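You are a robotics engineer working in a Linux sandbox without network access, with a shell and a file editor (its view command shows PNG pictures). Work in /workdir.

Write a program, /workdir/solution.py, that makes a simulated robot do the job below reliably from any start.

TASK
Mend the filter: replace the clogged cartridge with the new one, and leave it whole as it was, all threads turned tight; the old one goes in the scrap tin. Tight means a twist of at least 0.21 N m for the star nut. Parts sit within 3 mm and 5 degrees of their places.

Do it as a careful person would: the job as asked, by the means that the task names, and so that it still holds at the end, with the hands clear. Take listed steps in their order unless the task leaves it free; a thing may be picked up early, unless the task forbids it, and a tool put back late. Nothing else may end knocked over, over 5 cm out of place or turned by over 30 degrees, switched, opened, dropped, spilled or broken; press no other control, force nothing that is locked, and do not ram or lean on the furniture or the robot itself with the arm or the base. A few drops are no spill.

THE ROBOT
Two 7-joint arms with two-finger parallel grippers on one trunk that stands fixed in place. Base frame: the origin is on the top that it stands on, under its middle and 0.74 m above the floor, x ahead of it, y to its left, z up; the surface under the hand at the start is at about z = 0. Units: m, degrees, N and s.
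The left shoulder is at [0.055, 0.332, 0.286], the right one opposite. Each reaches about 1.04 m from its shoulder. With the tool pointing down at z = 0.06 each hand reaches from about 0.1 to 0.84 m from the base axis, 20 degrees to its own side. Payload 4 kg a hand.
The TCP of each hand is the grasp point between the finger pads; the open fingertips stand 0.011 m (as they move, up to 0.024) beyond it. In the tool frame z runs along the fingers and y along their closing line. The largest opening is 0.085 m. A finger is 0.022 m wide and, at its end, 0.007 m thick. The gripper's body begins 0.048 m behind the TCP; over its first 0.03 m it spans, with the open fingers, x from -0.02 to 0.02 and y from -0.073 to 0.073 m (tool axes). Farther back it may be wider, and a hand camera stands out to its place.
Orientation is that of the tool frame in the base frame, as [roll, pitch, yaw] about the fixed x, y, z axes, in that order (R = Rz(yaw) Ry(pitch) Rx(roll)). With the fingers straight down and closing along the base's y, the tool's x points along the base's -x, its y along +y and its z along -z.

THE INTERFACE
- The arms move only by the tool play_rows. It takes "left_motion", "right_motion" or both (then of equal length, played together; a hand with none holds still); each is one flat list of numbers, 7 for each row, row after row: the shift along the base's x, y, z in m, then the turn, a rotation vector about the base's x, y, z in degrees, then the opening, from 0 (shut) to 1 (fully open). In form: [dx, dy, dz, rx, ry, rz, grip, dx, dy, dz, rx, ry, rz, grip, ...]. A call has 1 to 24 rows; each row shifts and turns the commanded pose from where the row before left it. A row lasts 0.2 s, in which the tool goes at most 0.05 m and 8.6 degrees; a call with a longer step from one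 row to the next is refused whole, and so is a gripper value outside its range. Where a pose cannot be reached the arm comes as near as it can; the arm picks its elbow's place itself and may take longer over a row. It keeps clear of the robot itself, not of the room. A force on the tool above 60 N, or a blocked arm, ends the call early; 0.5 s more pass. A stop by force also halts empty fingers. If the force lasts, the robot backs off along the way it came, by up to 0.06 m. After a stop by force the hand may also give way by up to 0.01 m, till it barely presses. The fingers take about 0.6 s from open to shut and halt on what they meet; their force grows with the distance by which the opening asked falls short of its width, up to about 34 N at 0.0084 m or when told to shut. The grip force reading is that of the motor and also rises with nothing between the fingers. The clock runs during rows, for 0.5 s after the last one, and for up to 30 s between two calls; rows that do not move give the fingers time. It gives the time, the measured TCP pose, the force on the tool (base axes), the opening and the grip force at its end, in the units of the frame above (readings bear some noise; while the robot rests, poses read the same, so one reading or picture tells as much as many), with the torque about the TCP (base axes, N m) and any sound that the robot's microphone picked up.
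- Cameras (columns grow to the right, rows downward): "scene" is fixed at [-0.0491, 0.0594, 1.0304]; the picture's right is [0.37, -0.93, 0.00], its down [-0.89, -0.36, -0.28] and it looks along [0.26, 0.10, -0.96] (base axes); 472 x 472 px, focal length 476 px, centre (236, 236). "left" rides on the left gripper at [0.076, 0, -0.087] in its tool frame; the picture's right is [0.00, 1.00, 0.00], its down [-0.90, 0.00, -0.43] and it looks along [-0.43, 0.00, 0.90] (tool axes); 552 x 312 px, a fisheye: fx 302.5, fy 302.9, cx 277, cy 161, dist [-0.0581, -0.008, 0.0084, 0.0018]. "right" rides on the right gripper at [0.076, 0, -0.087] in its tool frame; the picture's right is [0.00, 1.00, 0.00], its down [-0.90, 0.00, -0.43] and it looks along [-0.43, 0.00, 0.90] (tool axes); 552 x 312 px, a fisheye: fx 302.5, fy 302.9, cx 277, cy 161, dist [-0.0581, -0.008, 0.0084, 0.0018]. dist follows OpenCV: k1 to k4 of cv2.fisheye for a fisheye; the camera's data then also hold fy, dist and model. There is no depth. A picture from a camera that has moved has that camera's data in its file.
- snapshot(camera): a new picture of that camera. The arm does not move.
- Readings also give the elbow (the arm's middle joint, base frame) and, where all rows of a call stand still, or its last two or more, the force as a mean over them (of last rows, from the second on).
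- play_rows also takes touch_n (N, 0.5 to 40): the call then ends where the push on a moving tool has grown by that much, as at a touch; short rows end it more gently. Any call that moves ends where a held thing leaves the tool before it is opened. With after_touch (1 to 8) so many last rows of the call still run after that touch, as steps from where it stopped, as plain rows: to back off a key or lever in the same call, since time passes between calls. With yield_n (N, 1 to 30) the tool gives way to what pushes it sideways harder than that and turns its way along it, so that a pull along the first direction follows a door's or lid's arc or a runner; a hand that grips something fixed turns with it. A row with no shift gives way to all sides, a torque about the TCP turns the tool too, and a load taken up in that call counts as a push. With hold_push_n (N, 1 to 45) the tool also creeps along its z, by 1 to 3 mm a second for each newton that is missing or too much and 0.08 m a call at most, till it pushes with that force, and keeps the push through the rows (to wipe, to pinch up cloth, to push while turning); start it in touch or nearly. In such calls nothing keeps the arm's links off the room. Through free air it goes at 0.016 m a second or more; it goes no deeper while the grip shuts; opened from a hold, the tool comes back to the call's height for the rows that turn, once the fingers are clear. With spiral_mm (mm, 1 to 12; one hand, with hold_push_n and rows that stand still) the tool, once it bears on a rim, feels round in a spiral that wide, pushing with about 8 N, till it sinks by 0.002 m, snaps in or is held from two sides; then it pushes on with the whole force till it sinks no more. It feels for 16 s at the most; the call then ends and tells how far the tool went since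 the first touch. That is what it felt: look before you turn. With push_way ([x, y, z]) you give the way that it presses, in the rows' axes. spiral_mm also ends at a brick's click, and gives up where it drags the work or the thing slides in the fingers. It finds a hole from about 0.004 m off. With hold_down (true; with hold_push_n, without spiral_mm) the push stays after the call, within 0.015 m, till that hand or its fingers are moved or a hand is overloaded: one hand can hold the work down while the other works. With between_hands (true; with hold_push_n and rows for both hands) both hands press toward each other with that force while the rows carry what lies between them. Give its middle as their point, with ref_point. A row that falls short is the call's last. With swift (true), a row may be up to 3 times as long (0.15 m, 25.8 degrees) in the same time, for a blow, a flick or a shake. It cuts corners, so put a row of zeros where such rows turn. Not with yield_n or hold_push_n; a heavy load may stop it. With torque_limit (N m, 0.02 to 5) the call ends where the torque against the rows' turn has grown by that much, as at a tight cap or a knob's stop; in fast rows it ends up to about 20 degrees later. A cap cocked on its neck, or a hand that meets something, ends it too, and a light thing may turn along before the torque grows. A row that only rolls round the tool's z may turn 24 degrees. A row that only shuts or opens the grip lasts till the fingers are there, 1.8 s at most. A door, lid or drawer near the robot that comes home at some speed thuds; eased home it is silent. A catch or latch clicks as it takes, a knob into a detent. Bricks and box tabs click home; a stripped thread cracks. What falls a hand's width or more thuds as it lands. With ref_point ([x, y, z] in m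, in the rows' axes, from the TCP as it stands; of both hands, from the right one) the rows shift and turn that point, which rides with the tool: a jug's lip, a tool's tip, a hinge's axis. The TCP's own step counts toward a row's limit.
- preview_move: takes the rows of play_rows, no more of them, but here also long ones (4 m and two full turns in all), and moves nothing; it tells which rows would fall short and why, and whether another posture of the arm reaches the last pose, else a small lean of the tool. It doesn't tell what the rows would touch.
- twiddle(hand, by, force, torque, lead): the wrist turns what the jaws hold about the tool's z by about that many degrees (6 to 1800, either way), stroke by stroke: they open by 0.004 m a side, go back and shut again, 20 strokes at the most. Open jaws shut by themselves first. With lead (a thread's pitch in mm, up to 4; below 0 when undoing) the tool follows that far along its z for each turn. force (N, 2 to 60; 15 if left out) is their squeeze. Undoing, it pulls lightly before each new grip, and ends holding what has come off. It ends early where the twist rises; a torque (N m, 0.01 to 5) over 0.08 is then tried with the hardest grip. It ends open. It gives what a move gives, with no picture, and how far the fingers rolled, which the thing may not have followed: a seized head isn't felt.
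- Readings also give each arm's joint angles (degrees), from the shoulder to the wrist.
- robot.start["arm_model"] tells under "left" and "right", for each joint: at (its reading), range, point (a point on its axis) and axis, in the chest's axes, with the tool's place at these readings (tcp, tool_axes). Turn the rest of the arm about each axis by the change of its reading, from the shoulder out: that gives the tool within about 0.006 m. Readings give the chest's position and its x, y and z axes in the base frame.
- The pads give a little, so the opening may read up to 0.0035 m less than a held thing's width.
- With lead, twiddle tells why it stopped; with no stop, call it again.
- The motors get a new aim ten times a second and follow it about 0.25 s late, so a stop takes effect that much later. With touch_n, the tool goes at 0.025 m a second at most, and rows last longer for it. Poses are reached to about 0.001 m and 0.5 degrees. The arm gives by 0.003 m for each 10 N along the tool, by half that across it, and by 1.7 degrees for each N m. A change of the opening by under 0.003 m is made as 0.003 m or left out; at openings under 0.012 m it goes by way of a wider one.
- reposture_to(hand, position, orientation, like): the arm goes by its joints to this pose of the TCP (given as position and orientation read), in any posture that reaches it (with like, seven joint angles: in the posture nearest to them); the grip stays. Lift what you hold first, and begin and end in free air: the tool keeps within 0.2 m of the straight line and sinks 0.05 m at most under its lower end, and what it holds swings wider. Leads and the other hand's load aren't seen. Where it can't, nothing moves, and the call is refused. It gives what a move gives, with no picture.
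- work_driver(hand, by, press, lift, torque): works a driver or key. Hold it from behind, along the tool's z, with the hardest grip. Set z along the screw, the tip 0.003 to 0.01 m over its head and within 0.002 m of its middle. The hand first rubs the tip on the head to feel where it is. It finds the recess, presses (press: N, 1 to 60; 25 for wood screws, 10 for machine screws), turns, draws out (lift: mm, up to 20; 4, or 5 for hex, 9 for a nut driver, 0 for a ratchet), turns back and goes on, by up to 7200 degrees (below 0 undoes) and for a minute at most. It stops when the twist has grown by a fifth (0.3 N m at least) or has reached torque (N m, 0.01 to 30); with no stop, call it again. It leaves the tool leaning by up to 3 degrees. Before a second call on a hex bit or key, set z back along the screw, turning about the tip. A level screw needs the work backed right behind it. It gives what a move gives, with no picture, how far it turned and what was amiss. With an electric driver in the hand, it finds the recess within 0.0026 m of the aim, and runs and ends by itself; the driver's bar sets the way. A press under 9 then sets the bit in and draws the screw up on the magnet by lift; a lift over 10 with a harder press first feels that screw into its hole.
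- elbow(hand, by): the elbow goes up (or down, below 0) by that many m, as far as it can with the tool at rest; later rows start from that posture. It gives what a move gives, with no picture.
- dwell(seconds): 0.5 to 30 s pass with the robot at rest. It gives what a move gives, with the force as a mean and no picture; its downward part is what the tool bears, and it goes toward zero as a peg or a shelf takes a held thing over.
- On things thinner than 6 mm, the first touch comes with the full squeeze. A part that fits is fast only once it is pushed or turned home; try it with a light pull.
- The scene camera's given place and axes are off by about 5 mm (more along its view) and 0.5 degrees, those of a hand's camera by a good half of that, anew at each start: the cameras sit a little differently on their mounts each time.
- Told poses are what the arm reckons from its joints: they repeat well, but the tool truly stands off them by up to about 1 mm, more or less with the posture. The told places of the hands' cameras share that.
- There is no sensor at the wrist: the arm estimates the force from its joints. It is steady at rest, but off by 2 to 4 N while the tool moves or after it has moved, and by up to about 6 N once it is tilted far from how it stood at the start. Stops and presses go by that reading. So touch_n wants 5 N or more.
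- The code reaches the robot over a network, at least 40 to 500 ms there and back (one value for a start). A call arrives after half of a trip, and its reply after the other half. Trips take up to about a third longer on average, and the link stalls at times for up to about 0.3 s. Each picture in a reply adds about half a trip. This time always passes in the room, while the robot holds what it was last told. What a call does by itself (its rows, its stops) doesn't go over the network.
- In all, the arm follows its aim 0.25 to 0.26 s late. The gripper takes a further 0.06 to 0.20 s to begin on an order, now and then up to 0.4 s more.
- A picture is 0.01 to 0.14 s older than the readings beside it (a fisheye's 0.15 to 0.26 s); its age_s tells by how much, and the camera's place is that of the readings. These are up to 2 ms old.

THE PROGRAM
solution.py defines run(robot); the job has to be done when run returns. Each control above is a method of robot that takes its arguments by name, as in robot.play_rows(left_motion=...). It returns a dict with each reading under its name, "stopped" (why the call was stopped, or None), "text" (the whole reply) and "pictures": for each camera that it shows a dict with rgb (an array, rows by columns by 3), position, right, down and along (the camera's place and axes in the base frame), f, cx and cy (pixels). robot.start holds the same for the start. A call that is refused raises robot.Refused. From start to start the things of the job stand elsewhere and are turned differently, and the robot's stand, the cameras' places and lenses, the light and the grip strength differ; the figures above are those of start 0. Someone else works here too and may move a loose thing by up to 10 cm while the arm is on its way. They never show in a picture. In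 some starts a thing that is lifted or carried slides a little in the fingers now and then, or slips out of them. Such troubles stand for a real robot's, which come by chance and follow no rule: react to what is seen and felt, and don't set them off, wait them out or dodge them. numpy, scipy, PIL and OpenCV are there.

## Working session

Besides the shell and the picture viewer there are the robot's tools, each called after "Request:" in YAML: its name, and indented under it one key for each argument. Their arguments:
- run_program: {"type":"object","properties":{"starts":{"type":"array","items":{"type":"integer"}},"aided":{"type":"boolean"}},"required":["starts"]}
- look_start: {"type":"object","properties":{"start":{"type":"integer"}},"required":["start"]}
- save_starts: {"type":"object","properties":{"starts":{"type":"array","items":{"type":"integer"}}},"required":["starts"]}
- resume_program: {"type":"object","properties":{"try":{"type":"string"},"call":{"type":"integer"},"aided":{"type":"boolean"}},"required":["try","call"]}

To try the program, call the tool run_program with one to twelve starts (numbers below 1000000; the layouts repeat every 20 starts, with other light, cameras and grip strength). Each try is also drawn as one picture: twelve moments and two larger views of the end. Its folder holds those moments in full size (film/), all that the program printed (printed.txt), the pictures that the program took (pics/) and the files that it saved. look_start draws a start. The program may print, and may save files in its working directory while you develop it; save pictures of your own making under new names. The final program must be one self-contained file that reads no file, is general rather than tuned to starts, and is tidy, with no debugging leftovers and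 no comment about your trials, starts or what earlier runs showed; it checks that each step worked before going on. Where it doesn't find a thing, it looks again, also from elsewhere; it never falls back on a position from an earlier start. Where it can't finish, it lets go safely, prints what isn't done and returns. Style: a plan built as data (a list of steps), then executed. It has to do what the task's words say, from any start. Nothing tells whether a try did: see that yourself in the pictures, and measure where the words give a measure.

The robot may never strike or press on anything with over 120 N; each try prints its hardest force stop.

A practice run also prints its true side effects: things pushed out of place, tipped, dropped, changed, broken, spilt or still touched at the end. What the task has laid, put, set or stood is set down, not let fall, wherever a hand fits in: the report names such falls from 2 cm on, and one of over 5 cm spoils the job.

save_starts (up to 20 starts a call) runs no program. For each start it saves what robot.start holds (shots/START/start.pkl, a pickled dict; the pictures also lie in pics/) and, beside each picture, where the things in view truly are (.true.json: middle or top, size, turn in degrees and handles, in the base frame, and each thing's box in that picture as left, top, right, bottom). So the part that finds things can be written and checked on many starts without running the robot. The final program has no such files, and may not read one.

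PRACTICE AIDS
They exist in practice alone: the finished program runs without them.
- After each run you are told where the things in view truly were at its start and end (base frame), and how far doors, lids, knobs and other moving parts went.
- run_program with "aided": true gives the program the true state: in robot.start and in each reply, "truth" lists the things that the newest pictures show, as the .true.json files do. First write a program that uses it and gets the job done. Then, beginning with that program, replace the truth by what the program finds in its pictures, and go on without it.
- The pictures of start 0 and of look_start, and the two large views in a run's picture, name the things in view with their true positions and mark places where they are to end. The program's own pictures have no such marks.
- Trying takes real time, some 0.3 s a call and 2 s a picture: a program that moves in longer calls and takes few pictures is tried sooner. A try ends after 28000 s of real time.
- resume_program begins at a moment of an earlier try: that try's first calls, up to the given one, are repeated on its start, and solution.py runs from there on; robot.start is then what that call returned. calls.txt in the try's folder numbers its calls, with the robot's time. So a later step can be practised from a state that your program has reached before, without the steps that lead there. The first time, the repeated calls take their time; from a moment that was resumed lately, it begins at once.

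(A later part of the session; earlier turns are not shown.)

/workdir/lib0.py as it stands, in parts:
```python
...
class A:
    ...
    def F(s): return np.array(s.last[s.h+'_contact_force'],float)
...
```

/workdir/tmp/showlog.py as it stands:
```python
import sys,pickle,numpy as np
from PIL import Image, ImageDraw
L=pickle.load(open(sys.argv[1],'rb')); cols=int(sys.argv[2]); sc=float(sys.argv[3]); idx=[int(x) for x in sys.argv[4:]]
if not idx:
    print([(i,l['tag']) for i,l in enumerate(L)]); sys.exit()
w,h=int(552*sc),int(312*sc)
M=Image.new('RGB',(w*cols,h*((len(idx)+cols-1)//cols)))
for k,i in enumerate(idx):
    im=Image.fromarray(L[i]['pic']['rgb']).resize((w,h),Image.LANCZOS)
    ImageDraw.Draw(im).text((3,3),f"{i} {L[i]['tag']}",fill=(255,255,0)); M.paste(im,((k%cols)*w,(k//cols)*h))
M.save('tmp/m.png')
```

View /workdir/runs/011_start24/film.png

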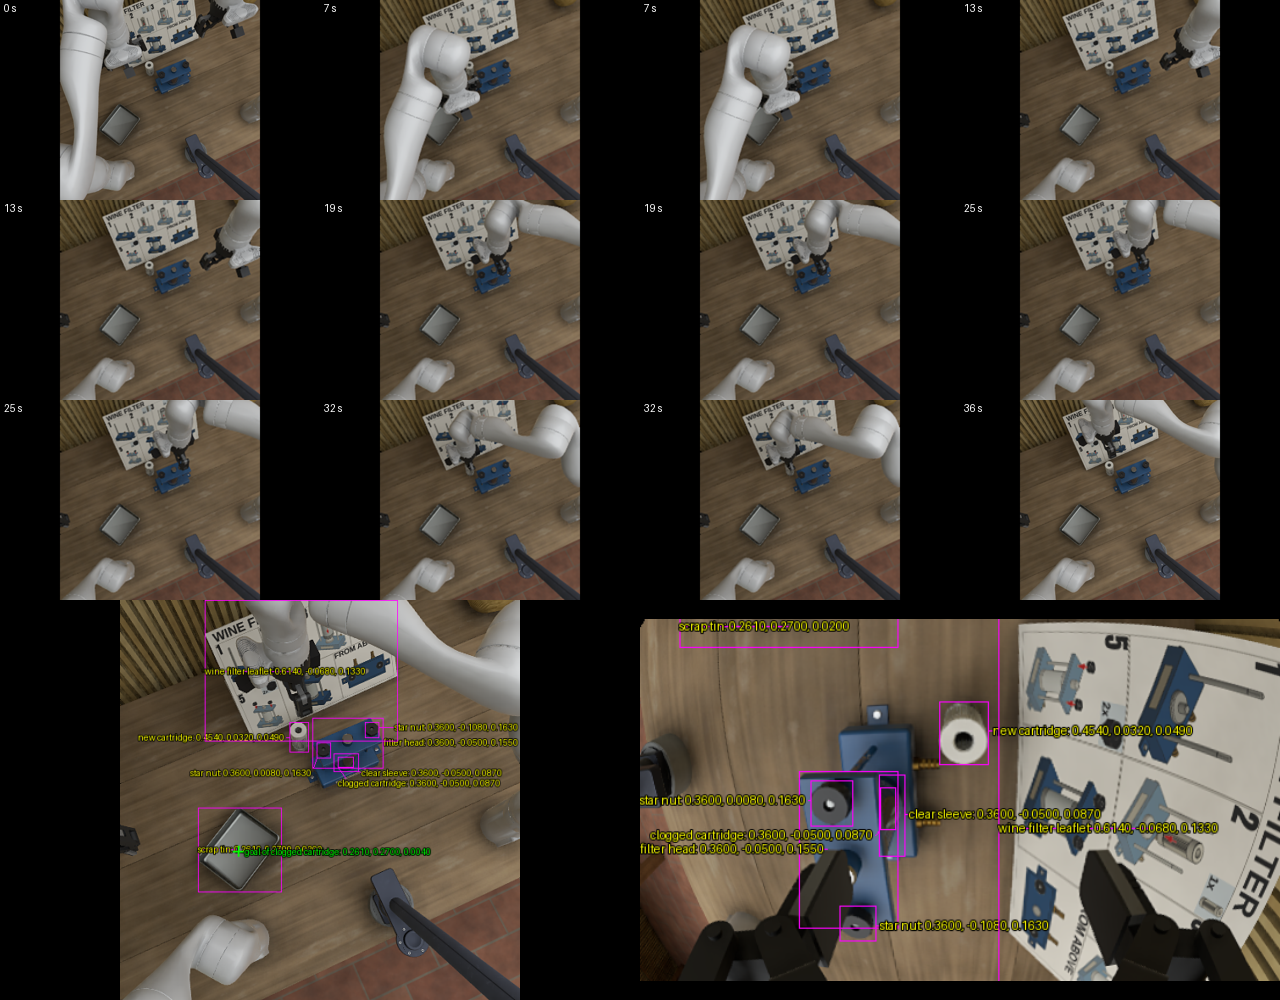

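View /workdir/tmp/m.png

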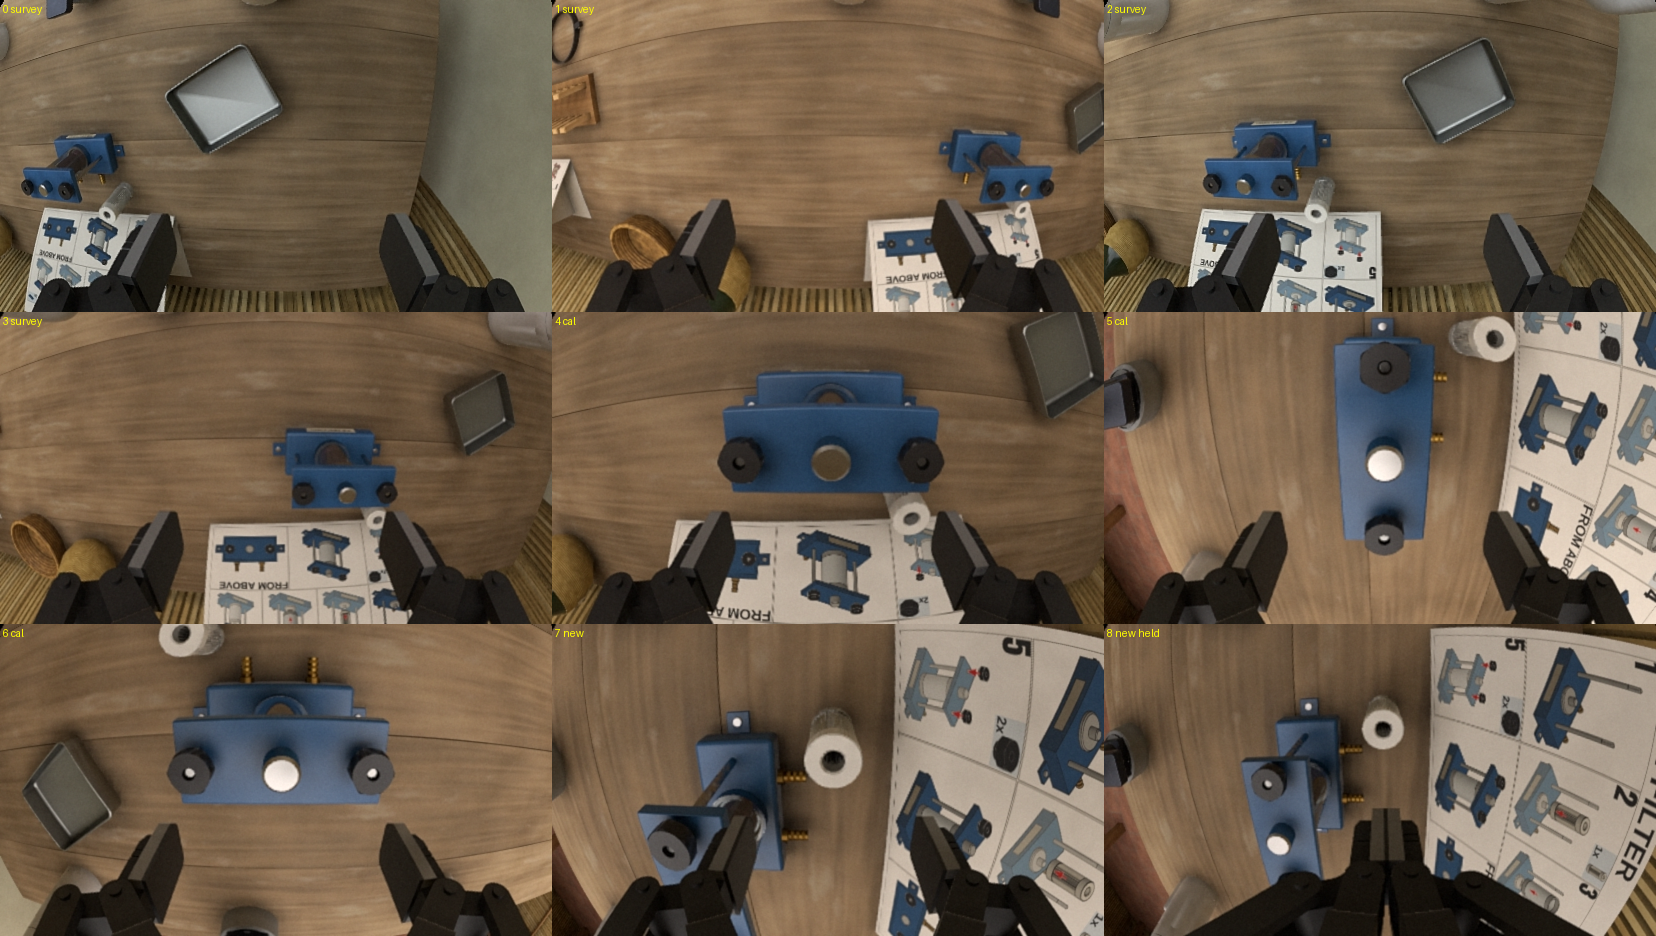

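```bash
cd /workdir; cat > tmp/lay.py <<'E'
import json,glob,pickle
for s in range(20):
    T={}
    for f in glob.glob(f'shots/{s}/**/*.true.json',recursive=True):
        d=json.load(open(f)); 
        for t in (d if isinstance(d,list) else d.get('things',d)):
            T[t['name']]=t
    o=[]
    for k in ('filter head','new cartridge','scrap tin','wine filter leaflet'):
        t=T.get(k); o.append('%s %s'%(t['centre'],t['yaw']) if t else '-')
    print(s,*o,sep=' | ')
print(T)
E
python tmp/lay.py | cut -c1-1800; python -c "
import pickle
d=pickle.load(open('shots/3/start.pkl','rb'));print(d.keys());print(d['arm_model']['right'])
print({k:(v if k!='rgb' else v.shape) for k,v in d['pictures']['right'].items()})
for s in range(6):
    d=pickle.load(open(f'shots/{s}/start.pkl','rb'));p=d['pictures']['right'];print(p['f'],p['fy'],p['cx'],p['cy'],p['dist'],d['chest position'],d['right_position'],d['left_position'])
"
```

```text
0 | [0.31, 0.05, 0.155] -90.0 | [0.204, -0.147, 0.049] -167.0 | [0.232, 0.348, 0.02] -53.0 | [0.535, 0.167, 0.133] -103.0
1 | [0.36, 0.0, 0.155] -90.0 | [0.236, -0.272, 0.049] 19.0 | [0.287, 0.247, 0.02] -60.0 | [0.579, 0.065, 0.133] -84.0
2 | [0.36, 0.0, 0.155] -90.0 | [0.23, -0.132, 0.049] -53.0 | [0.27, 0.265, 0.02] -129.0 | -
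3 | [0.31, -0.1, 0.155] -90.0 | [0.205, -0.194, 0.049] 177.0 | - | [0.53, -0.091, 0.133] -78.0
4 | [0.36, -0.05, 0.155] -90.0 | [0.453, 0.032, 0.049] 68.0 | [0.261, 0.27, 0.02] -60.0 | [0.614, -0.068, 0.133] -88.0
5 | [0.36, 0.1, 0.155] -90.0 | [0.37, -0.118, 0.049] 159.0 | - | [0.586, 0.195, 0.133] -83.0
6 | [0.36, 0.0, 0.155] -90.0 | [0.357, -0.335, 0.049] 169.0 | [0.344, 0.192, 0.02] -77.0 | [0.601, 0.075, 0.133] -95.0
7 | [0.31, 0.05, 0.155] -90.0 | [0.444, -0.251, 0.049] -138.0 | - | [0.544, 0.176, 0.133] -93.0
8 | [0.36, -0.1, 0.155] -90.0 | [0.224, -0.165, 0.049] 146.0 | [0.473, 0.244, 0.02] -103.0 | -
9 | [0.36, 0.05, 0.155] -90.0 | [0.297, -0.189, 0.049] 128.0 | [0.297, 0.388, 0.02] -88.0 | [0.619, 0.168, 0.133] -90.0
10 | [0.36, -0.1, 0.155] -90.0 | [0.377, -0.256, 0.049] -162.0 | [0.304, 0.224, 0.02] -65.0 | [0.585, -0.174, 0.133] -101.0
11 | [0.36, -0.1, 0.155] -90.0 | [0.234, -0.242, 0.049] 110.0 | [0.228, 0.16, 0.02] -79.0 | [0.564, -0.148, 0.133] -106.0
12 | [0.31, 0.1, 0.155] -90.0 | [0.209, 0.073, 0.049] 171.0 | [0.227, 0.355, 0.02] -107.0 | [0.516, 0.116, 0.133] -90.0
13 | [0.31, -0.15, 0.155] -90.0 | [0.402, -0.244, 0.049] 107.0 | [0.424, 0.18, 0.02] -85.0 | [0.56, -0.248, 0.133] -94.0
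14 | [0.31, -0.05, 0.155] -90.0 | [0.315, -0.228, 0.049] -87.0 | - | [0.484, -0.182, 0.133] -90.0
15 | [0.31, -0.05, 0.155] -90.0 | [0.472, -0.251, 0.049] 127.0 | [0.269, 0.126, 0.02] -78.0 | [0.567, 0.067, 0.133] -85.0
16 | [0.36, 0.0, 0.155] -90.0 | [0.261, -0.103, 0.049] 85.0 | - | [0.559, -0.049, 0.133] -78.0
17 | [0.31, -0.05, 0.155] -90.0 | [0.264, -0.21, 0.049] -121.0 | [0.237, 0.188, 0.02] -61.0 | [0.551, -0.088, 0.133] -90.0
18 | [0.36, 0.05, 0.155] -90.0 | [0.343, -0.089, 0.049] 91.0 | [0.389, 0.405, 0.02] -56.0 | [0.606, -0.043, 0.133] -98.0
19 | [0.36, 0.1, 0.155] -90.0 | [0.253, -0.224, 0.049] 39.0 | [0.402, 0.414, 0.02] -82.0 | [0.575, 0.073, 0.133] -78.0
{'new cartridge': {'name': 'new cartridge', 'centre': [0.253, -0.224, 0.049], 'size': [0.04, 0.04, 0.097], 'yaw': 39.0, 'tilt': 0, 'foot_top_z': [0.0, 0.097], 'box': [-20, 18, 28, 65]}, 'clear sleeve': {'name': 'clear sleeve', 'centre': [0.36, 0.1, 0.087], 'size': [0.058, 0.058, 0.11], 'yaw': -90.0, 'tilt': 0, 'foot_top_z': [0.032, 0.142], 'box': [107, 44, 136, 80]}, 'filter head': {'name': 'filter head', 'centre': [0.36, 0.1, 0.155], 'size': [0.144, 0.062, 0.037], 'yaw': -90.0, 'tilt': 0, 'foot_top_z': [0.137, 0.174], 'box': [39, 46, 132, 106]}, 'star nut': {'name': 'star nut', 'centre': [0.36, 0.042, 0.163], 'size': [0.03, 0.03, 0.018], 'yaw': -90.0, 'tilt': 0, 'foot_top_z': [0.154, 0.172], 'box': [38, 73, 58, 98]}, 'clogged cartridge': {'name': 'clogged cartridge', 'centre': [0.36, 0.1, 0.087], 'size': [0.04, 0.04, 0.097], 'yaw': -90.0, 'tilt': 0, 'foot_top_z': [0.038, 0.135]}, 'flt scrap': {'name': 'flt scrap', 'top': [0.402, 0.414, 0.004], 'size': [0.154, 0.124], 'yaw': -82.0}, 'wine filter leaflet': {'name': 'wine filter leaflet', 'centre': [0.575, 0.073, 0.133], 'size': [0.42, 0.193, 0.265], 'yaw':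 -78.0, 'tilt': 0, 'foot_top_z': [0.0, 0.265], 'box': [9, 96, 244, 322]}, 'scrap tin': {'name': 'scrap tin', 'centre': [0.402, 0.414, 0.02], 'size': [0.16, 0.13, 0.04], 'yaw': -82.0, 'tilt': 0, 'foot_top_z': [0.0, 0.04], 'box': [248, 31, 361, 126]}}
dict_keys(['stopped', 'text', 'time_s', 'left_position', 'left_orientation', 'left_contact_force', 'left_ft_torque', 'left_width', 'left_finger_force', 'left_joint angles', 'left_elbow', 'right_position', 'right_orientation', 'right_contact_force', 'right_ft_torque', 'right_width', 'right_finger_force', 'right_joint angles', 'right_elbow', 'chest position', 'chest axes', 'pictures', 'arm_model'])
{'at': [66.29, -7.15, 35.25, 88.77, 4.16, 97.04, 149.23], 'range': [[-175.0, 175.0], [-126.0, 126.0], [-175.0, 175.0], [2.0, 145.0], [-175.0, 175.0], [-117.0, 117.0], [-175.0, 175.0]], 'point': [[0.06, -0.33, -0.1283], [0.0649, -0.3322, 0.0], [0.0602, -0.3587, 0.2088], [0.0464, -0.3772, 0.418], [0.2209, -0.266, 0.444], [0.3112, -0.2122, 0.457], [0.3111, -0.212, 0.2896]], 'axis': [[0.0, 0.0, 1.0], [-0.9156, 0.4021, 0.0], [0.05, 0.1139, -0.9922], [-0.5174, 0.8527, 0.0718], [-0.853, -0.5073, -0.1228], [-0.5111, 0.8595, -0.0002], [-0.0003, 0.0, 1.0]], 'slides': [False, False, False, False, False, False, False], 'tcp': [0.3112, -0.212, 0.1475], 'tool_axes': [[-1.0, 0.0006, -0.0003], [0.0006, 1.0, 0.0], [0.0003, 0.0, -1.0]]}
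{'position': array([ 0.2346, -0.2123,  0.5197]), 'right': array([ 1.8e-03,  1.0e+00, -7.0e-04]), 'down': array([ 0.9027, -0.0013,  0.4302]), 'along': array([ 0.4302, -0.0014, -0.9027]), 'f': 302.5, 'cx': 277.0, 'cy': 161.0, 'fy': 302.9, 'dist': array([-0.0581, -0.008 ,  0.0084,  0.0018]), 'model': 'fisheye', 'age_s': 0.177, 'rgb': (312, 552, 3)}
302.5 302.9 277.0 161.0 [-0.0581 -0.008   0.0084  0.0018] [-0.0001, 0.0, 0.2858] [0.3703, -0.0647, 0.42] [0.3685, 0.2755, 0.3856]
302.5 302.9 277.0 161.0 [-0.0581 -0.008   0.0084  0.0018] [-0.0001, -0.0, 0.2859] [0.3402, -0.1592, 0.4063] [0.3551, 0.1248, 0.4096]
302.5 302.9 277.0 161.0 [-0.0581 -0.008   0.0084  0.0018] [0.0, 0.0, 0.2858] [0.3399, -0.1624, 0.4508] [0.325, 0.1891, 0.4435]
302.5 302.9 277.0 161.0 [-0.0581 -0.008   0.0084  0.0018] [-0.0002, 0.0002, 0.2858] [0.3111, -0.2121, 0.4332] [0.3665, 0.0843, 0.4232]
302.5 302.9 277.0 161.0 [-0.0581 -0.008   0.0084  0.0018] [0.0001, 0.0, 0.286] [0.3572, -0.1175, 0.4313] [0.3597, 0.1119, 0.4169]
302.5 302.9 277.0 161.0 [-0.0581 -0.008   0.0084  0.0018] [0.0, -0.0002, 0.2858] [0.4599, 0.0018, 0.3759] [0.2799, 0.2512, 0.4316]
```

```bash
mkdir -p /workdir/dev; cd /workdir; cat > dev/v0.py <<'E'
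import numpy as np, cv2, pickle
from scipy.spatial.transform import Rotation
class View:
    def __init__(self, pic, mount=None):
        self.rgb=np.asarray(pic['rgb']); self.pic=pic
        u,_,vt=np.linalg.svd(np.column_stack([pic['right'],pic['down'],pic['along']]))
        self.R0=u@vt; self.t0=np.array(pic['position'],float)
        self.k=np.array(pic['dist'],float); self.f=np.array([pic['f'],pic['fy']]); self.c=np.array([pic['cx'],pic['cy']])
        self.set_mount(np.zeros(6) if mount is None else mount)
    def set_mount(self,m):
        self.R=self.R0@Rotation.from_rotvec(m[3:6]).as_matrix(); self.t=self.t0+self.R0@m[:3]
        self.s=1+m[6] if len(m)>6 else 1
    def project(self,P):
        q=(np.asarray(P,float)-self.t)@self.R
        r=np.hypot(q[...,0],q[...,1])+1e-12; th=np.arctan2(r,q[...,2]); t2=np.minimum(th,1.3)**2
        d=th*(1+t2*(self.k[0]+t2*(self.k[1]+t2*(self.k[2]+t2*self.k[3]))))
        return q[...,:2]*(d/r)[...,None]*self.f*self.s+self.c-0.5
    def plan(self,xy,half,res,z,img=None):
        n=int(round(half/res)); a=np.arange(-n,n+1)*res
        X,Y=np.meshgrid(xy[0]+a,xy[1]+a,indexing='ij')
        uv=self.project(np.stack([X,Y,np.full_like(X,z)],-1)).astype(np.float32)
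        return cv2.remap(self.rgb if img is None else img,uv[...,0],uv[...,1],cv2.INTER_CUBIC)
def load(n): return pickle.load(open(f'/workdir/runs/{n}/log.pkl','rb'))
def tr(l,name): return [t for t in l['truth'] if t['name']==name]
def sheet(ims,cols,path='/workdir/tmp/m.png',labels=None):
    h=max(i.shape[0] for i in ims); w=max(i.shape[1] for i in ims)
    M=np.zeros((h*((len(ims)+cols-1)//cols),w*cols,3),np.uint8)
    for k,i in enumerate(ims):
        if i.ndim==2: i=np.dstack([i]*3)
        i=np.ascontiguousarray(np.clip(i,0,255).astype(np.uint8))
        if labels: cv2.putText(i,str(labels[k]),(2,11),cv2.FONT_HERSHEY_PLAIN,0.9,(255,255,0),1)
        M[(k//cols)*h:(k//cols)*h+i.shape[0],(k%cols)*w:(k%cols)*w+i.shape[1]]=i
    cv2.imwrite(path,M[...,::-1])
E
cat > tmp/a.py <<'E'
import sys; sys.path.insert(0,'dev')
from v0 import *
ims=[];lab=[]
for s in (20,21,22,23,25,26):
    L=load(f'011_start{s}')
    for l in L[4:7]:
        c=tr(l,'filter head')[0]['centre']
        v=View(l['pic']); im=v.plan(c,0.085,0.0003,0.172)[140:-140]
        cv2.drawMarker(im,(im.shape[1]//2,im.shape[0]//2),(255,0,0),cv2.MARKER_CROSS,10)
        for d in(-1,1): cv2.drawMarker(im,(im.shape[1]//2+int(d*0.058/0.0003),im.shape[0]//2),(255,0,0),cv2.MARKER_CROSS,10)
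        ims.append(im); lab.append(f"{s} {l['hand']}")
sheet(ims,3,labels=lab)
E
python tmp/a.py; python tmp/showlog.py runs/009_start0/log.pkl 3 1;  python tmp/showlog.py runs/010_start0/log.pkl 3 1
```

```text
[(0, 'survey'), (1, 'survey'), (2, 'survey'), (3, 'cal'), (4, 'cal'), (5, 'cal'), (6, 'nut on rod above'), (7, 'nut held'), (8, 'star nut held low'), (9, 'star nut parked near'), (10, 'star nut parked'), (11, 'nut on rod above'), (12, 'nut held'), (13, 'star nut held low'), (14, 'star nut parked near'), (15, 'star nut parked'), (16, 'head on'), (17, 'head on'), (18, 'head on'), (19, 'head held seat'), (20, 'head held'), (21, 'filter head held low'), (22, 'filter head parked near'), (23, 'filter head parked'), (24, 'sleeve on'), (25, 'sleeve on'), (26, 'sleeve on'), (27, 'sleeve held seat'), (28, 'sleeve held'), (29, 'clear sleeve held low'), (30, 'clear sleeve parked near'), (31, 'clear sleeve parked'), (32, 'old on'), (33, 'old on'), (34, 'old on'), (35, 'old held seat'), (36, 'old held'), (37, 'clogged cartridge held low'), (38, 'clogged cartridge parked near'), (39, 'clogged cartridge parked'), (40, 'survey'), (41, 'empty'), (42, 'empty'), (43, 'empty'), (44, 'survey')]
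[(0, 'new'), (1, 'new'), (2, 'new held'), (3, 'new held'), (4, 'new held'), (5, 'new cartridge probe'), (6, 'new cartridge probe'), (7, 'new cartridge probe'), (8, 'new cartridge probe'), (9, 'new cartridge probe'), (10, 'new seated'), (11, 'new seated'), (12, 'sleeve held'), (13, 'sleeve held'), (14, 'clear sleeve probe'), (15, 'clear sleeve probe'), (16, 'clear sleeve probe'), (17, 'clear sleeve probe'), (18, 'sleeve seated'), (19, 'sleeve seated'), (20, 'head held'), (21, 'head held'), (22, 'filter head probe'), (23, 'filter head probe'), (24, 'filter head probe'), (25, 'filter head probe'), (26, 'filter head probe'), (27, 'head seated'), (28, 'head seated')]
```

View /workdir/tmp/m.png

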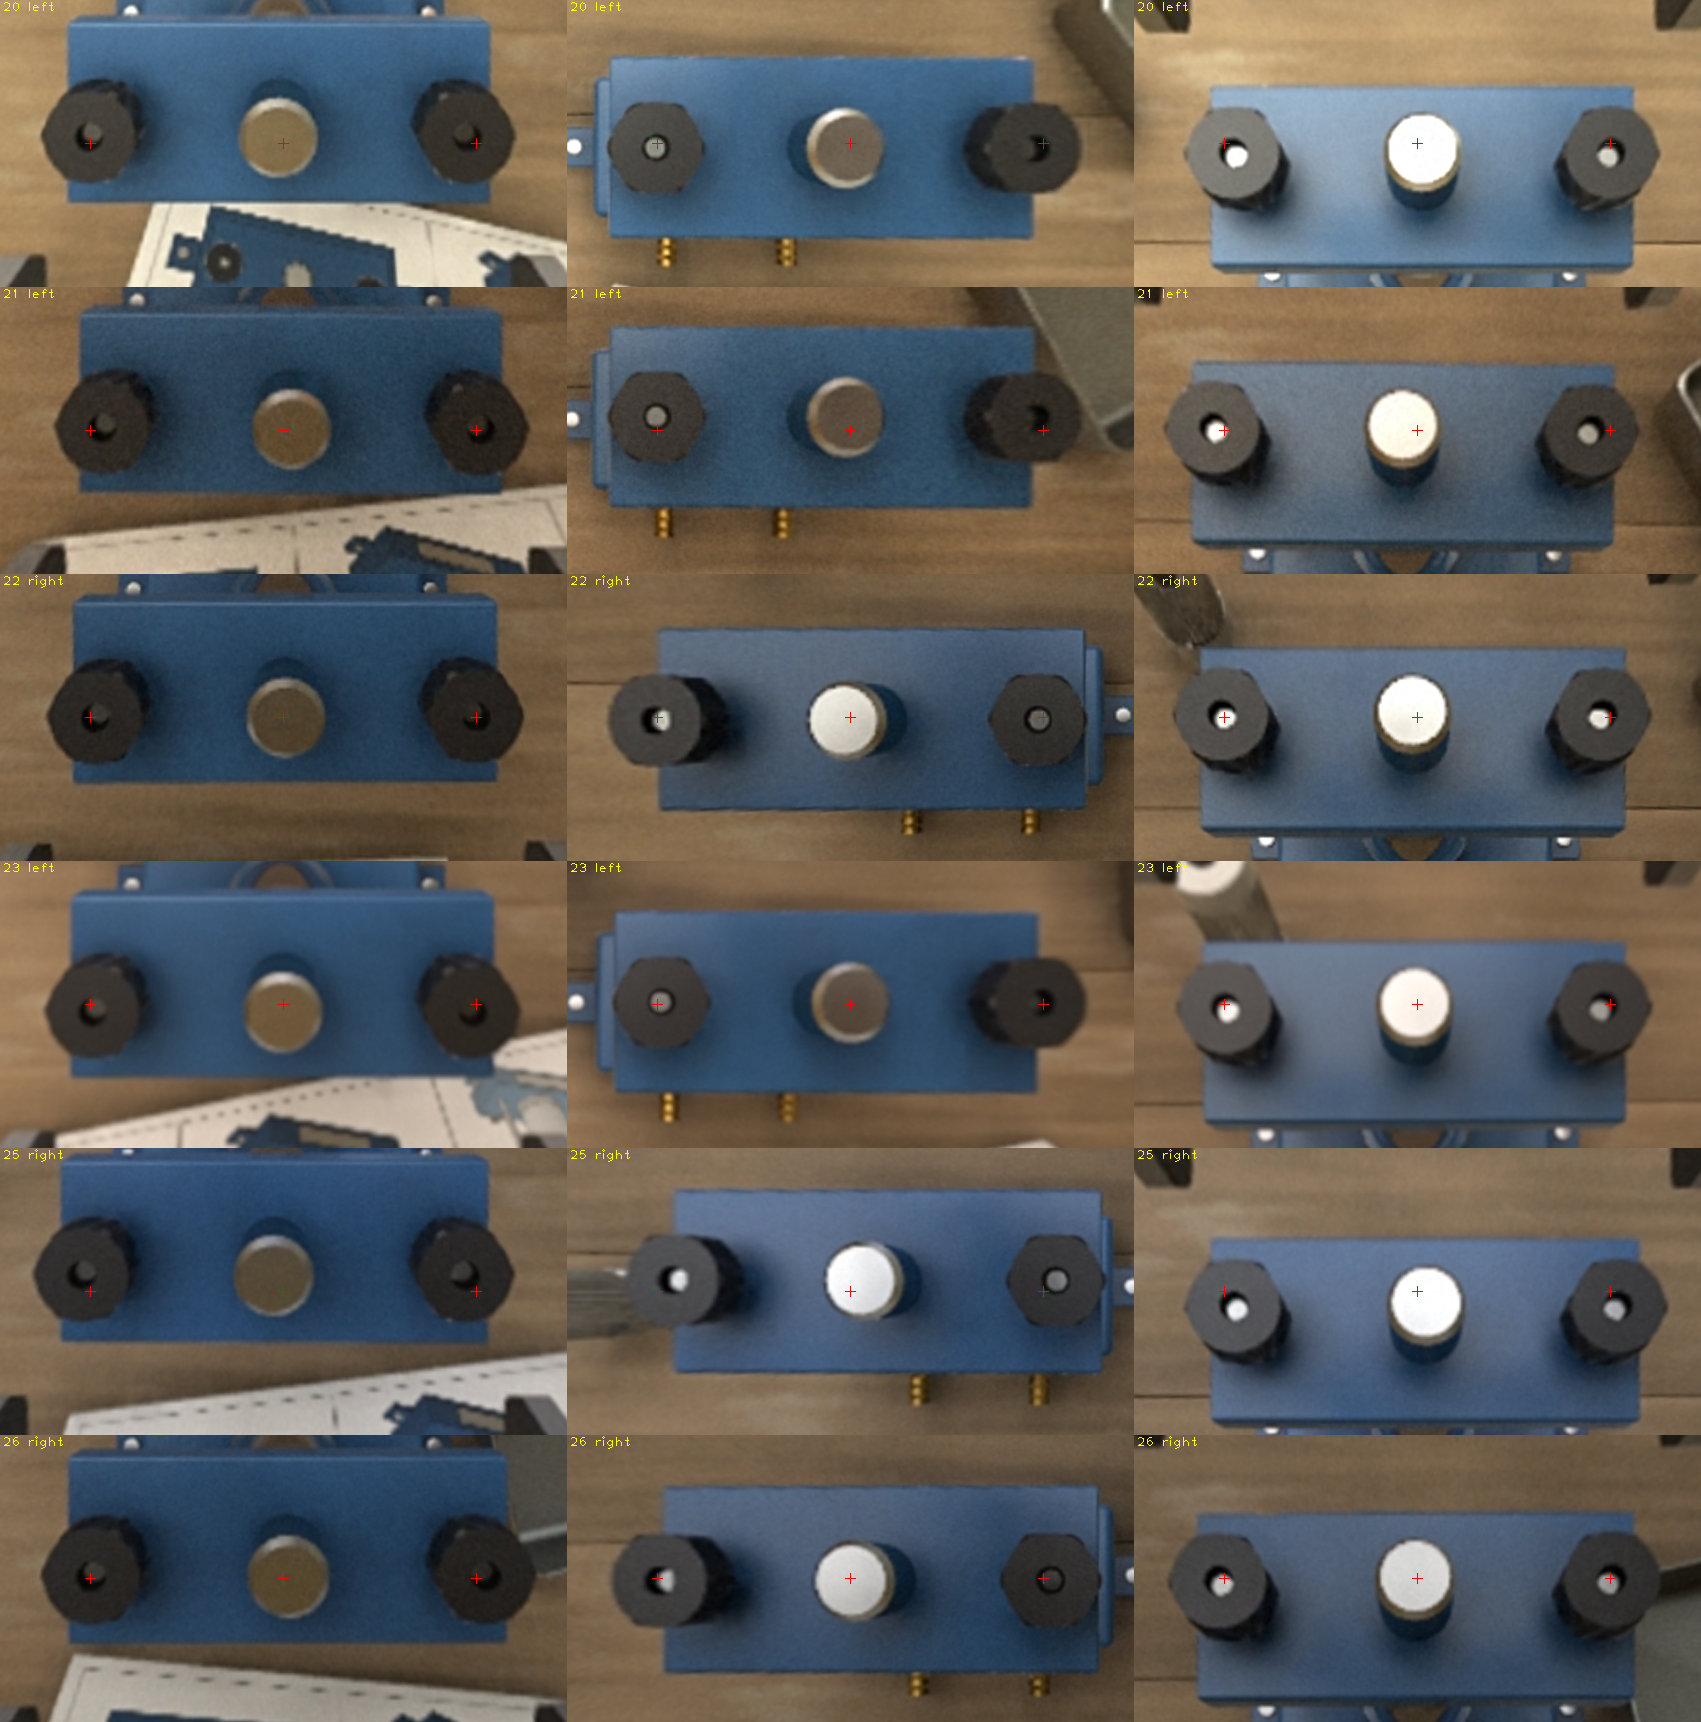

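```bash
cd /workdir; python tmp/showlog.py runs/009_start0/log.pkl 3 1 7 9 10 20 22 23 24 28 30 31 32 36 38 39 41
```

```text
(no output)
```

View /workdir/tmp/m.png

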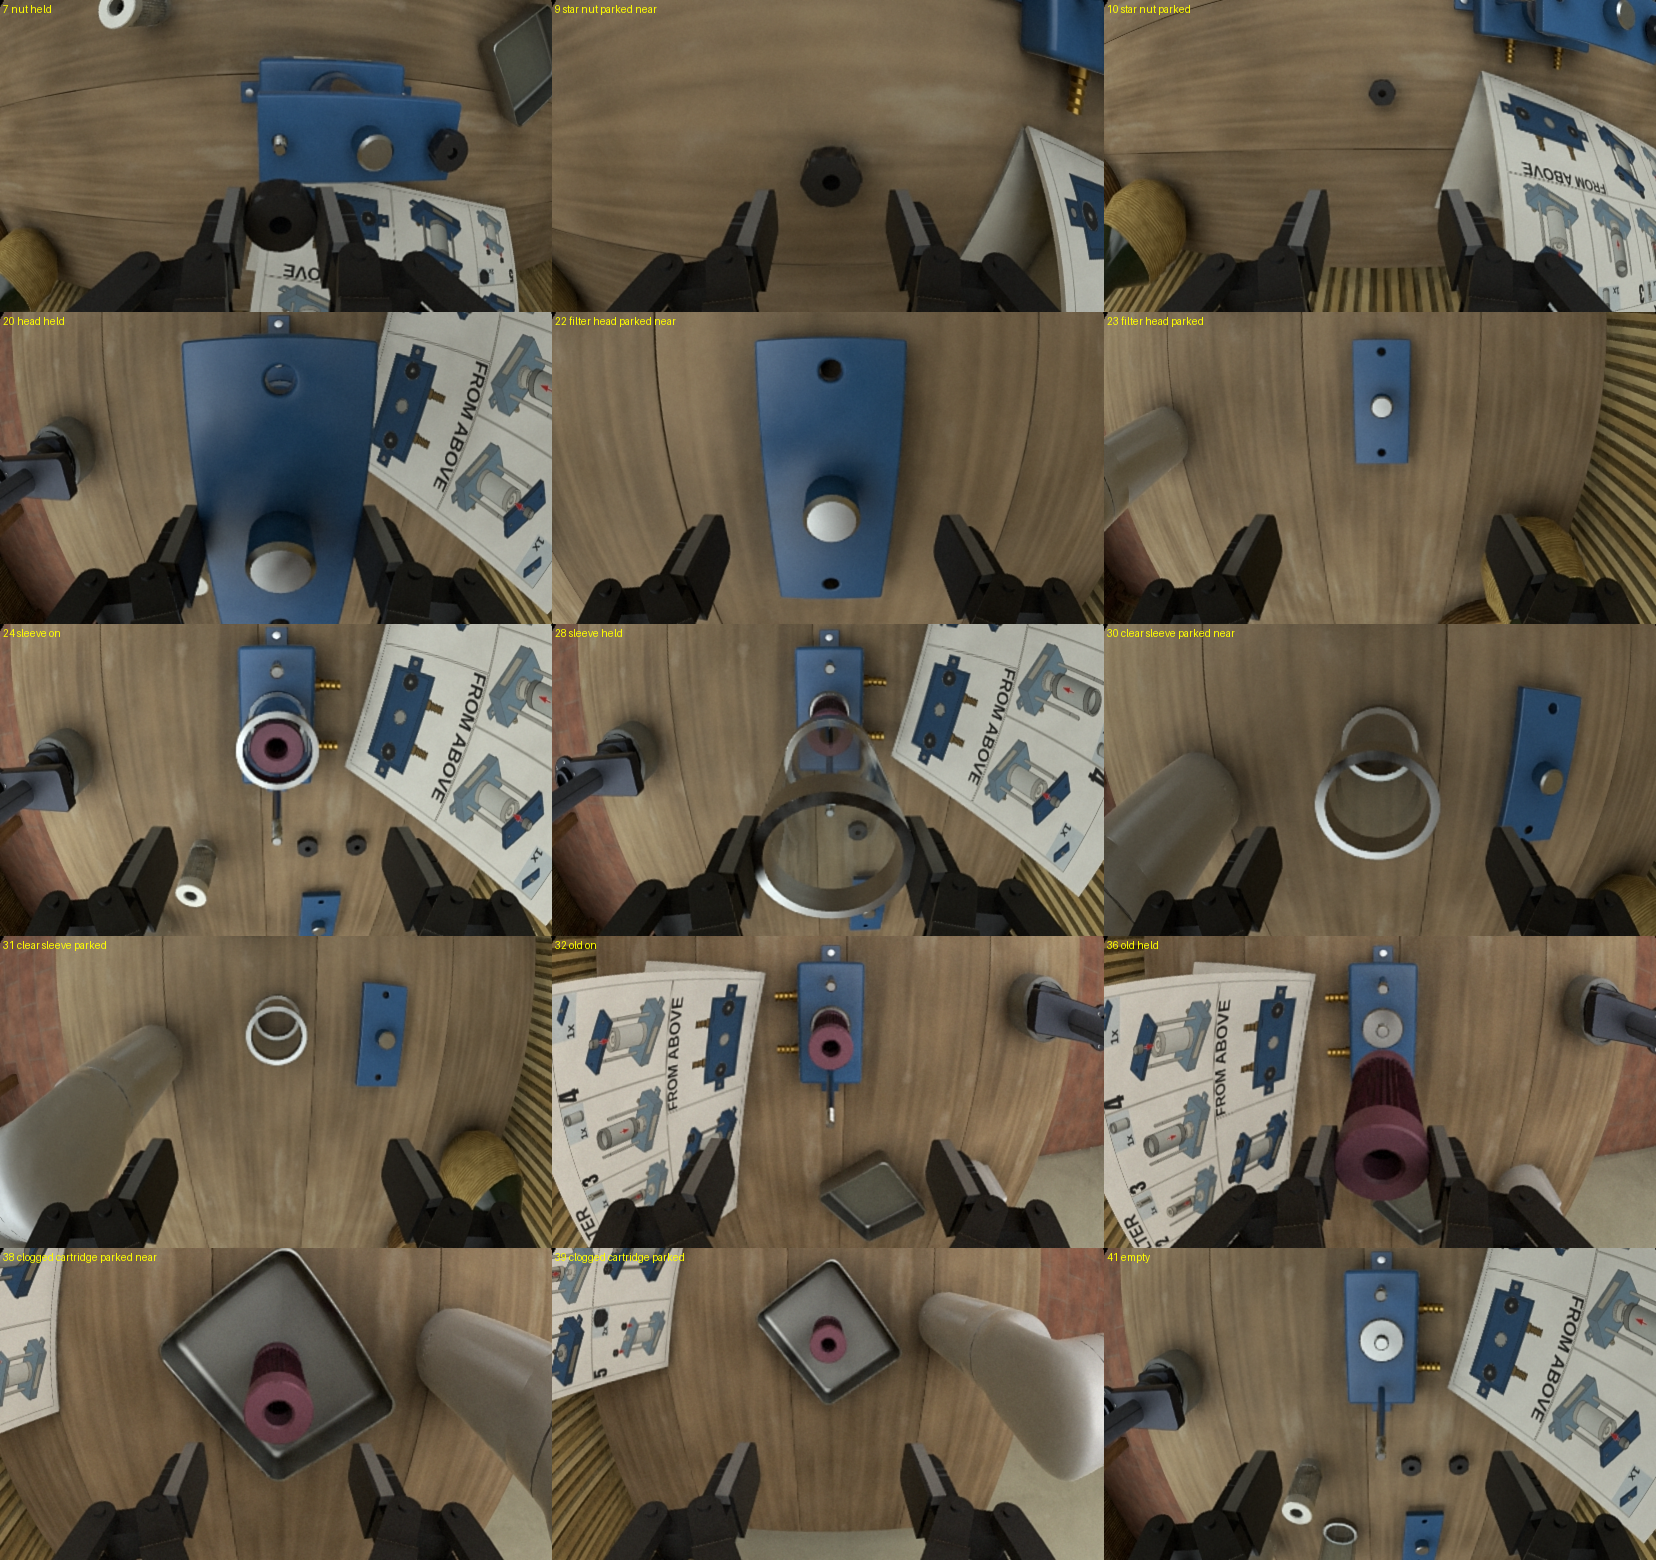

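```bash
cd /workdir; ls runs/011_start24/pics | head -5; cat > tmp/a.py <<'E'
import sys; sys.path.insert(0,'dev')
from v0 import *
np.set_printoptions(precision=2,suppress=True,linewidth=200)
def feat(rgb):
    L=np.log(cv2.GaussianBlur(rgb.astype(np.float32),(0,0),0.8)+6)
    return np.dstack([L.mean(2),L[...,0]-L[...,2],L[...,1]-(L[...,0]+L[...,2])/2])
def samp(v,F,P):
    uv=v.project(P); ok=(uv[:,0]>0)&(uv[:,0]<551)&(uv[:,1]>0)&(uv[:,1]<311)
    uv=np.rint(uv[ok]).astype(int); return F[uv[:,1],uv[:,0]]
a=np.linspace(0,6.28,24); ring=np.c_[np.cos(a),np.sin(a),0*a]
for s in range(20,32):
    L=load(f'011_start{s}')
    for l in (L[2],L[3]):
        v=View(l['pic']); F=feat(v.rgb)
        X,Y=np.meshgrid(np.arange(.15,.42,.01),np.arange(-.45,.45,.01)); W=samp(v,F,np.c_[X.ravel(),Y.ravel(),0*X.ravel()])
        w=np.median(W,0); sd=1.48*np.median(abs(W-w),0)
        o=[s,l['hand'][0],w,sd]
        for n,P in (('new cartridge',ring*0.014+[0,0,.048]),('scrap tin',ring*0.035),('filter head',ring*0.024),('star nut',ring*.009+[0,0,.009])):
            t=tr(l,n)
            S=samp(v,F,P+t[0]['centre']) if t else []
            o.append(np.median(S,0)-w if len(S) else '-')
        print(*o)
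E
python tmp/a.py
```

```text
000_left.json
000_left.png
000_right.json
000_right.png
000_scene.json
20 l [4.81 0.51 0.07] [0.16 0.04 0.01] [ 0.74 -0.5  -0.06] - [-0.2  -1.16 -0.  ] [-0.59 -0.39 -0.06]
20 r [4.67 0.63 0.05] [0.23 0.04 0.01] [ 0.82 -0.45 -0.01] - [-0.29 -1.26  0.02] [-0.84 -0.26 -0.03]
21 l [4.65 0.59 0.06] [0.17 0.04 0.01] [ 0.53 -0.32 -0.02] [ 0.12 -0.36 -0.02] [-0.22 -1.2   0.  ] [-0.68 -0.38 -0.05]
21 r [4.66 0.49 0.07] [0.18 0.04 0.01] [ 0.82 -0.38 -0.03] [-0.16 -0.29  0.  ] [-0.2  -1.24  0.02] [-0.84 -0.31 -0.04]
22 l [4.52 0.48 0.04] [0.19 0.03 0.01] [ 0.84 -0.38 -0.02] [-0.08 -0.35 -0.02] [-0.27 -1.25  0.01] [-0.77 -0.37 -0.05]
22 r [4.46 0.52 0.06] [0.19 0.03 0.01] [ 0.86 -0.39 -0.03] [-0.22 -0.3   0.01] [-0.26 -1.3   0.03] [-0.91 -0.3  -0.04]
23 l [4.62 0.52 0.04] [0.19 0.06 0.01] [ 0.7  -0.36 -0.03] [ 0.1  -0.36 -0.02] [-0.15 -1.2   0.  ] [-0.52 -0.41 -0.05]
23 r [4.62 0.5  0.04] [0.19 0.05 0.01] [ 0.85 -0.38 -0.03] [-0.06 -0.28  0.01] [-0.2  -1.23  0.01] [-0.67 -0.33 -0.04]
24 l [4.68 0.39 0.05] [0.16 0.03 0.01] [ 0.47 -0.34 -0.02] [ 0.02 -0.36 -0.02] [-0.23 -1.23  0.02] [-0.8  -0.35 -0.04]
24 r [4.46 0.52 0.04] [0.18 0.03 0.01] [ 0.57 -0.36 -0.03] [-0.2  -0.29  0.01] [-0.24 -1.29  0.03] [-0.77 -0.32 -0.05]
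25 l [4.62 0.38 0.05] [0.12 0.02 0.01] [ 0.72 -0.35 -0.03] - [-0.32 -1.24  0.02] [-0.79 -0.36 -0.05]
25 r [4.56 0.4  0.03] [0.14 0.03 0.01] [ 0.51 -0.35 -0.02] - [-0.32 -1.31  0.03] [-0.55 -0.29 -0.03]
26 l [4.53 0.44 0.04] [0.17 0.04 0.01] [ 0.76 -0.35 -0.03] [ 0.11 -0.36 -0.02] [-0.27 -1.23  0.  ] [-0.72 -0.36 -0.05]
26 r [4.52 0.45 0.04] [0.2  0.04 0.01] [ 0.84 -0.36 -0.03] [-0.22 -0.27 -0.  ] [-0.27 -1.26  0.02] [-0.84 -0.32 -0.05]
27 l [4.6  0.53 0.05] [0.16 0.04 0.01] [ 0.44 -0.31 -0.02] [-0.06 -0.33 -0.02] [-0.28 -1.21  0.01] [-0.63 -0.45 -0.04]
27 r [4.38 0.58 0.05] [0.23 0.03 0.01] [ 0.73 -0.36 -0.03] [-0.3  -0.26  0.01] [-0.33 -1.34  0.04] [-0.91 -0.27 -0.04]
28 l [4.63 0.54 0.07] [0.14 0.03 0.01] [ 0.84 -0.4  -0.04] - [-0.2  -1.23  0.01] [-0.65 -0.35 -0.05]
28 r [4.38 0.56 0.06] [0.21 0.04 0.01] [ 0.89 -0.41 -0.04] - [-0.16 -1.3   0.01] [-0.71 -0.32 -0.05]
29 l [4.73 0.49 0.04] [0.14 0.03 0.01] [ 0.75 -0.39 -0.03] - [-0.23 -1.18 -0.  ] [-0.66 -0.36 -0.05]
29 r [4.79 0.51 0.05] [0.15 0.03 0.01] [ 0.75 -0.43 -0.02] - [-0.31 -1.27  0.02] [-0.87 -0.23 -0.04]
30 l [4.68 0.38 0.06] [0.19 0.04 0.01] [ 0.45 -0.34 -0.03] [ 0.08 -0.35 -0.02] [-0.22 -1.2   0.01] [-0.73 -0.34 -0.05]
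30 r [4.71 0.41 0.05] [0.19 0.04 0.01] [ 0.79 -0.37 -0.04] [-0.16 -0.27  0.  ] [-0.17 -1.21  0.  ] [-0.7  -0.32 -0.04]
31 l [4.56 0.51 0.02] [0.15 0.04 0.01] [ 0.77 -0.39 -0.02] [ 0.3  -0.4  -0.03] [-0.2  -1.22  0.01] [-0.67 -0.34 -0.05]
31 r [4.46 0.48 0.04] [0.19 0.05 0.01] [ 0.86 -0.39 -0.03] [-0.04 -0.31 -0.  ] [-0.19 -1.26  0.01] [-0.73 -0.31 -0.04]
```

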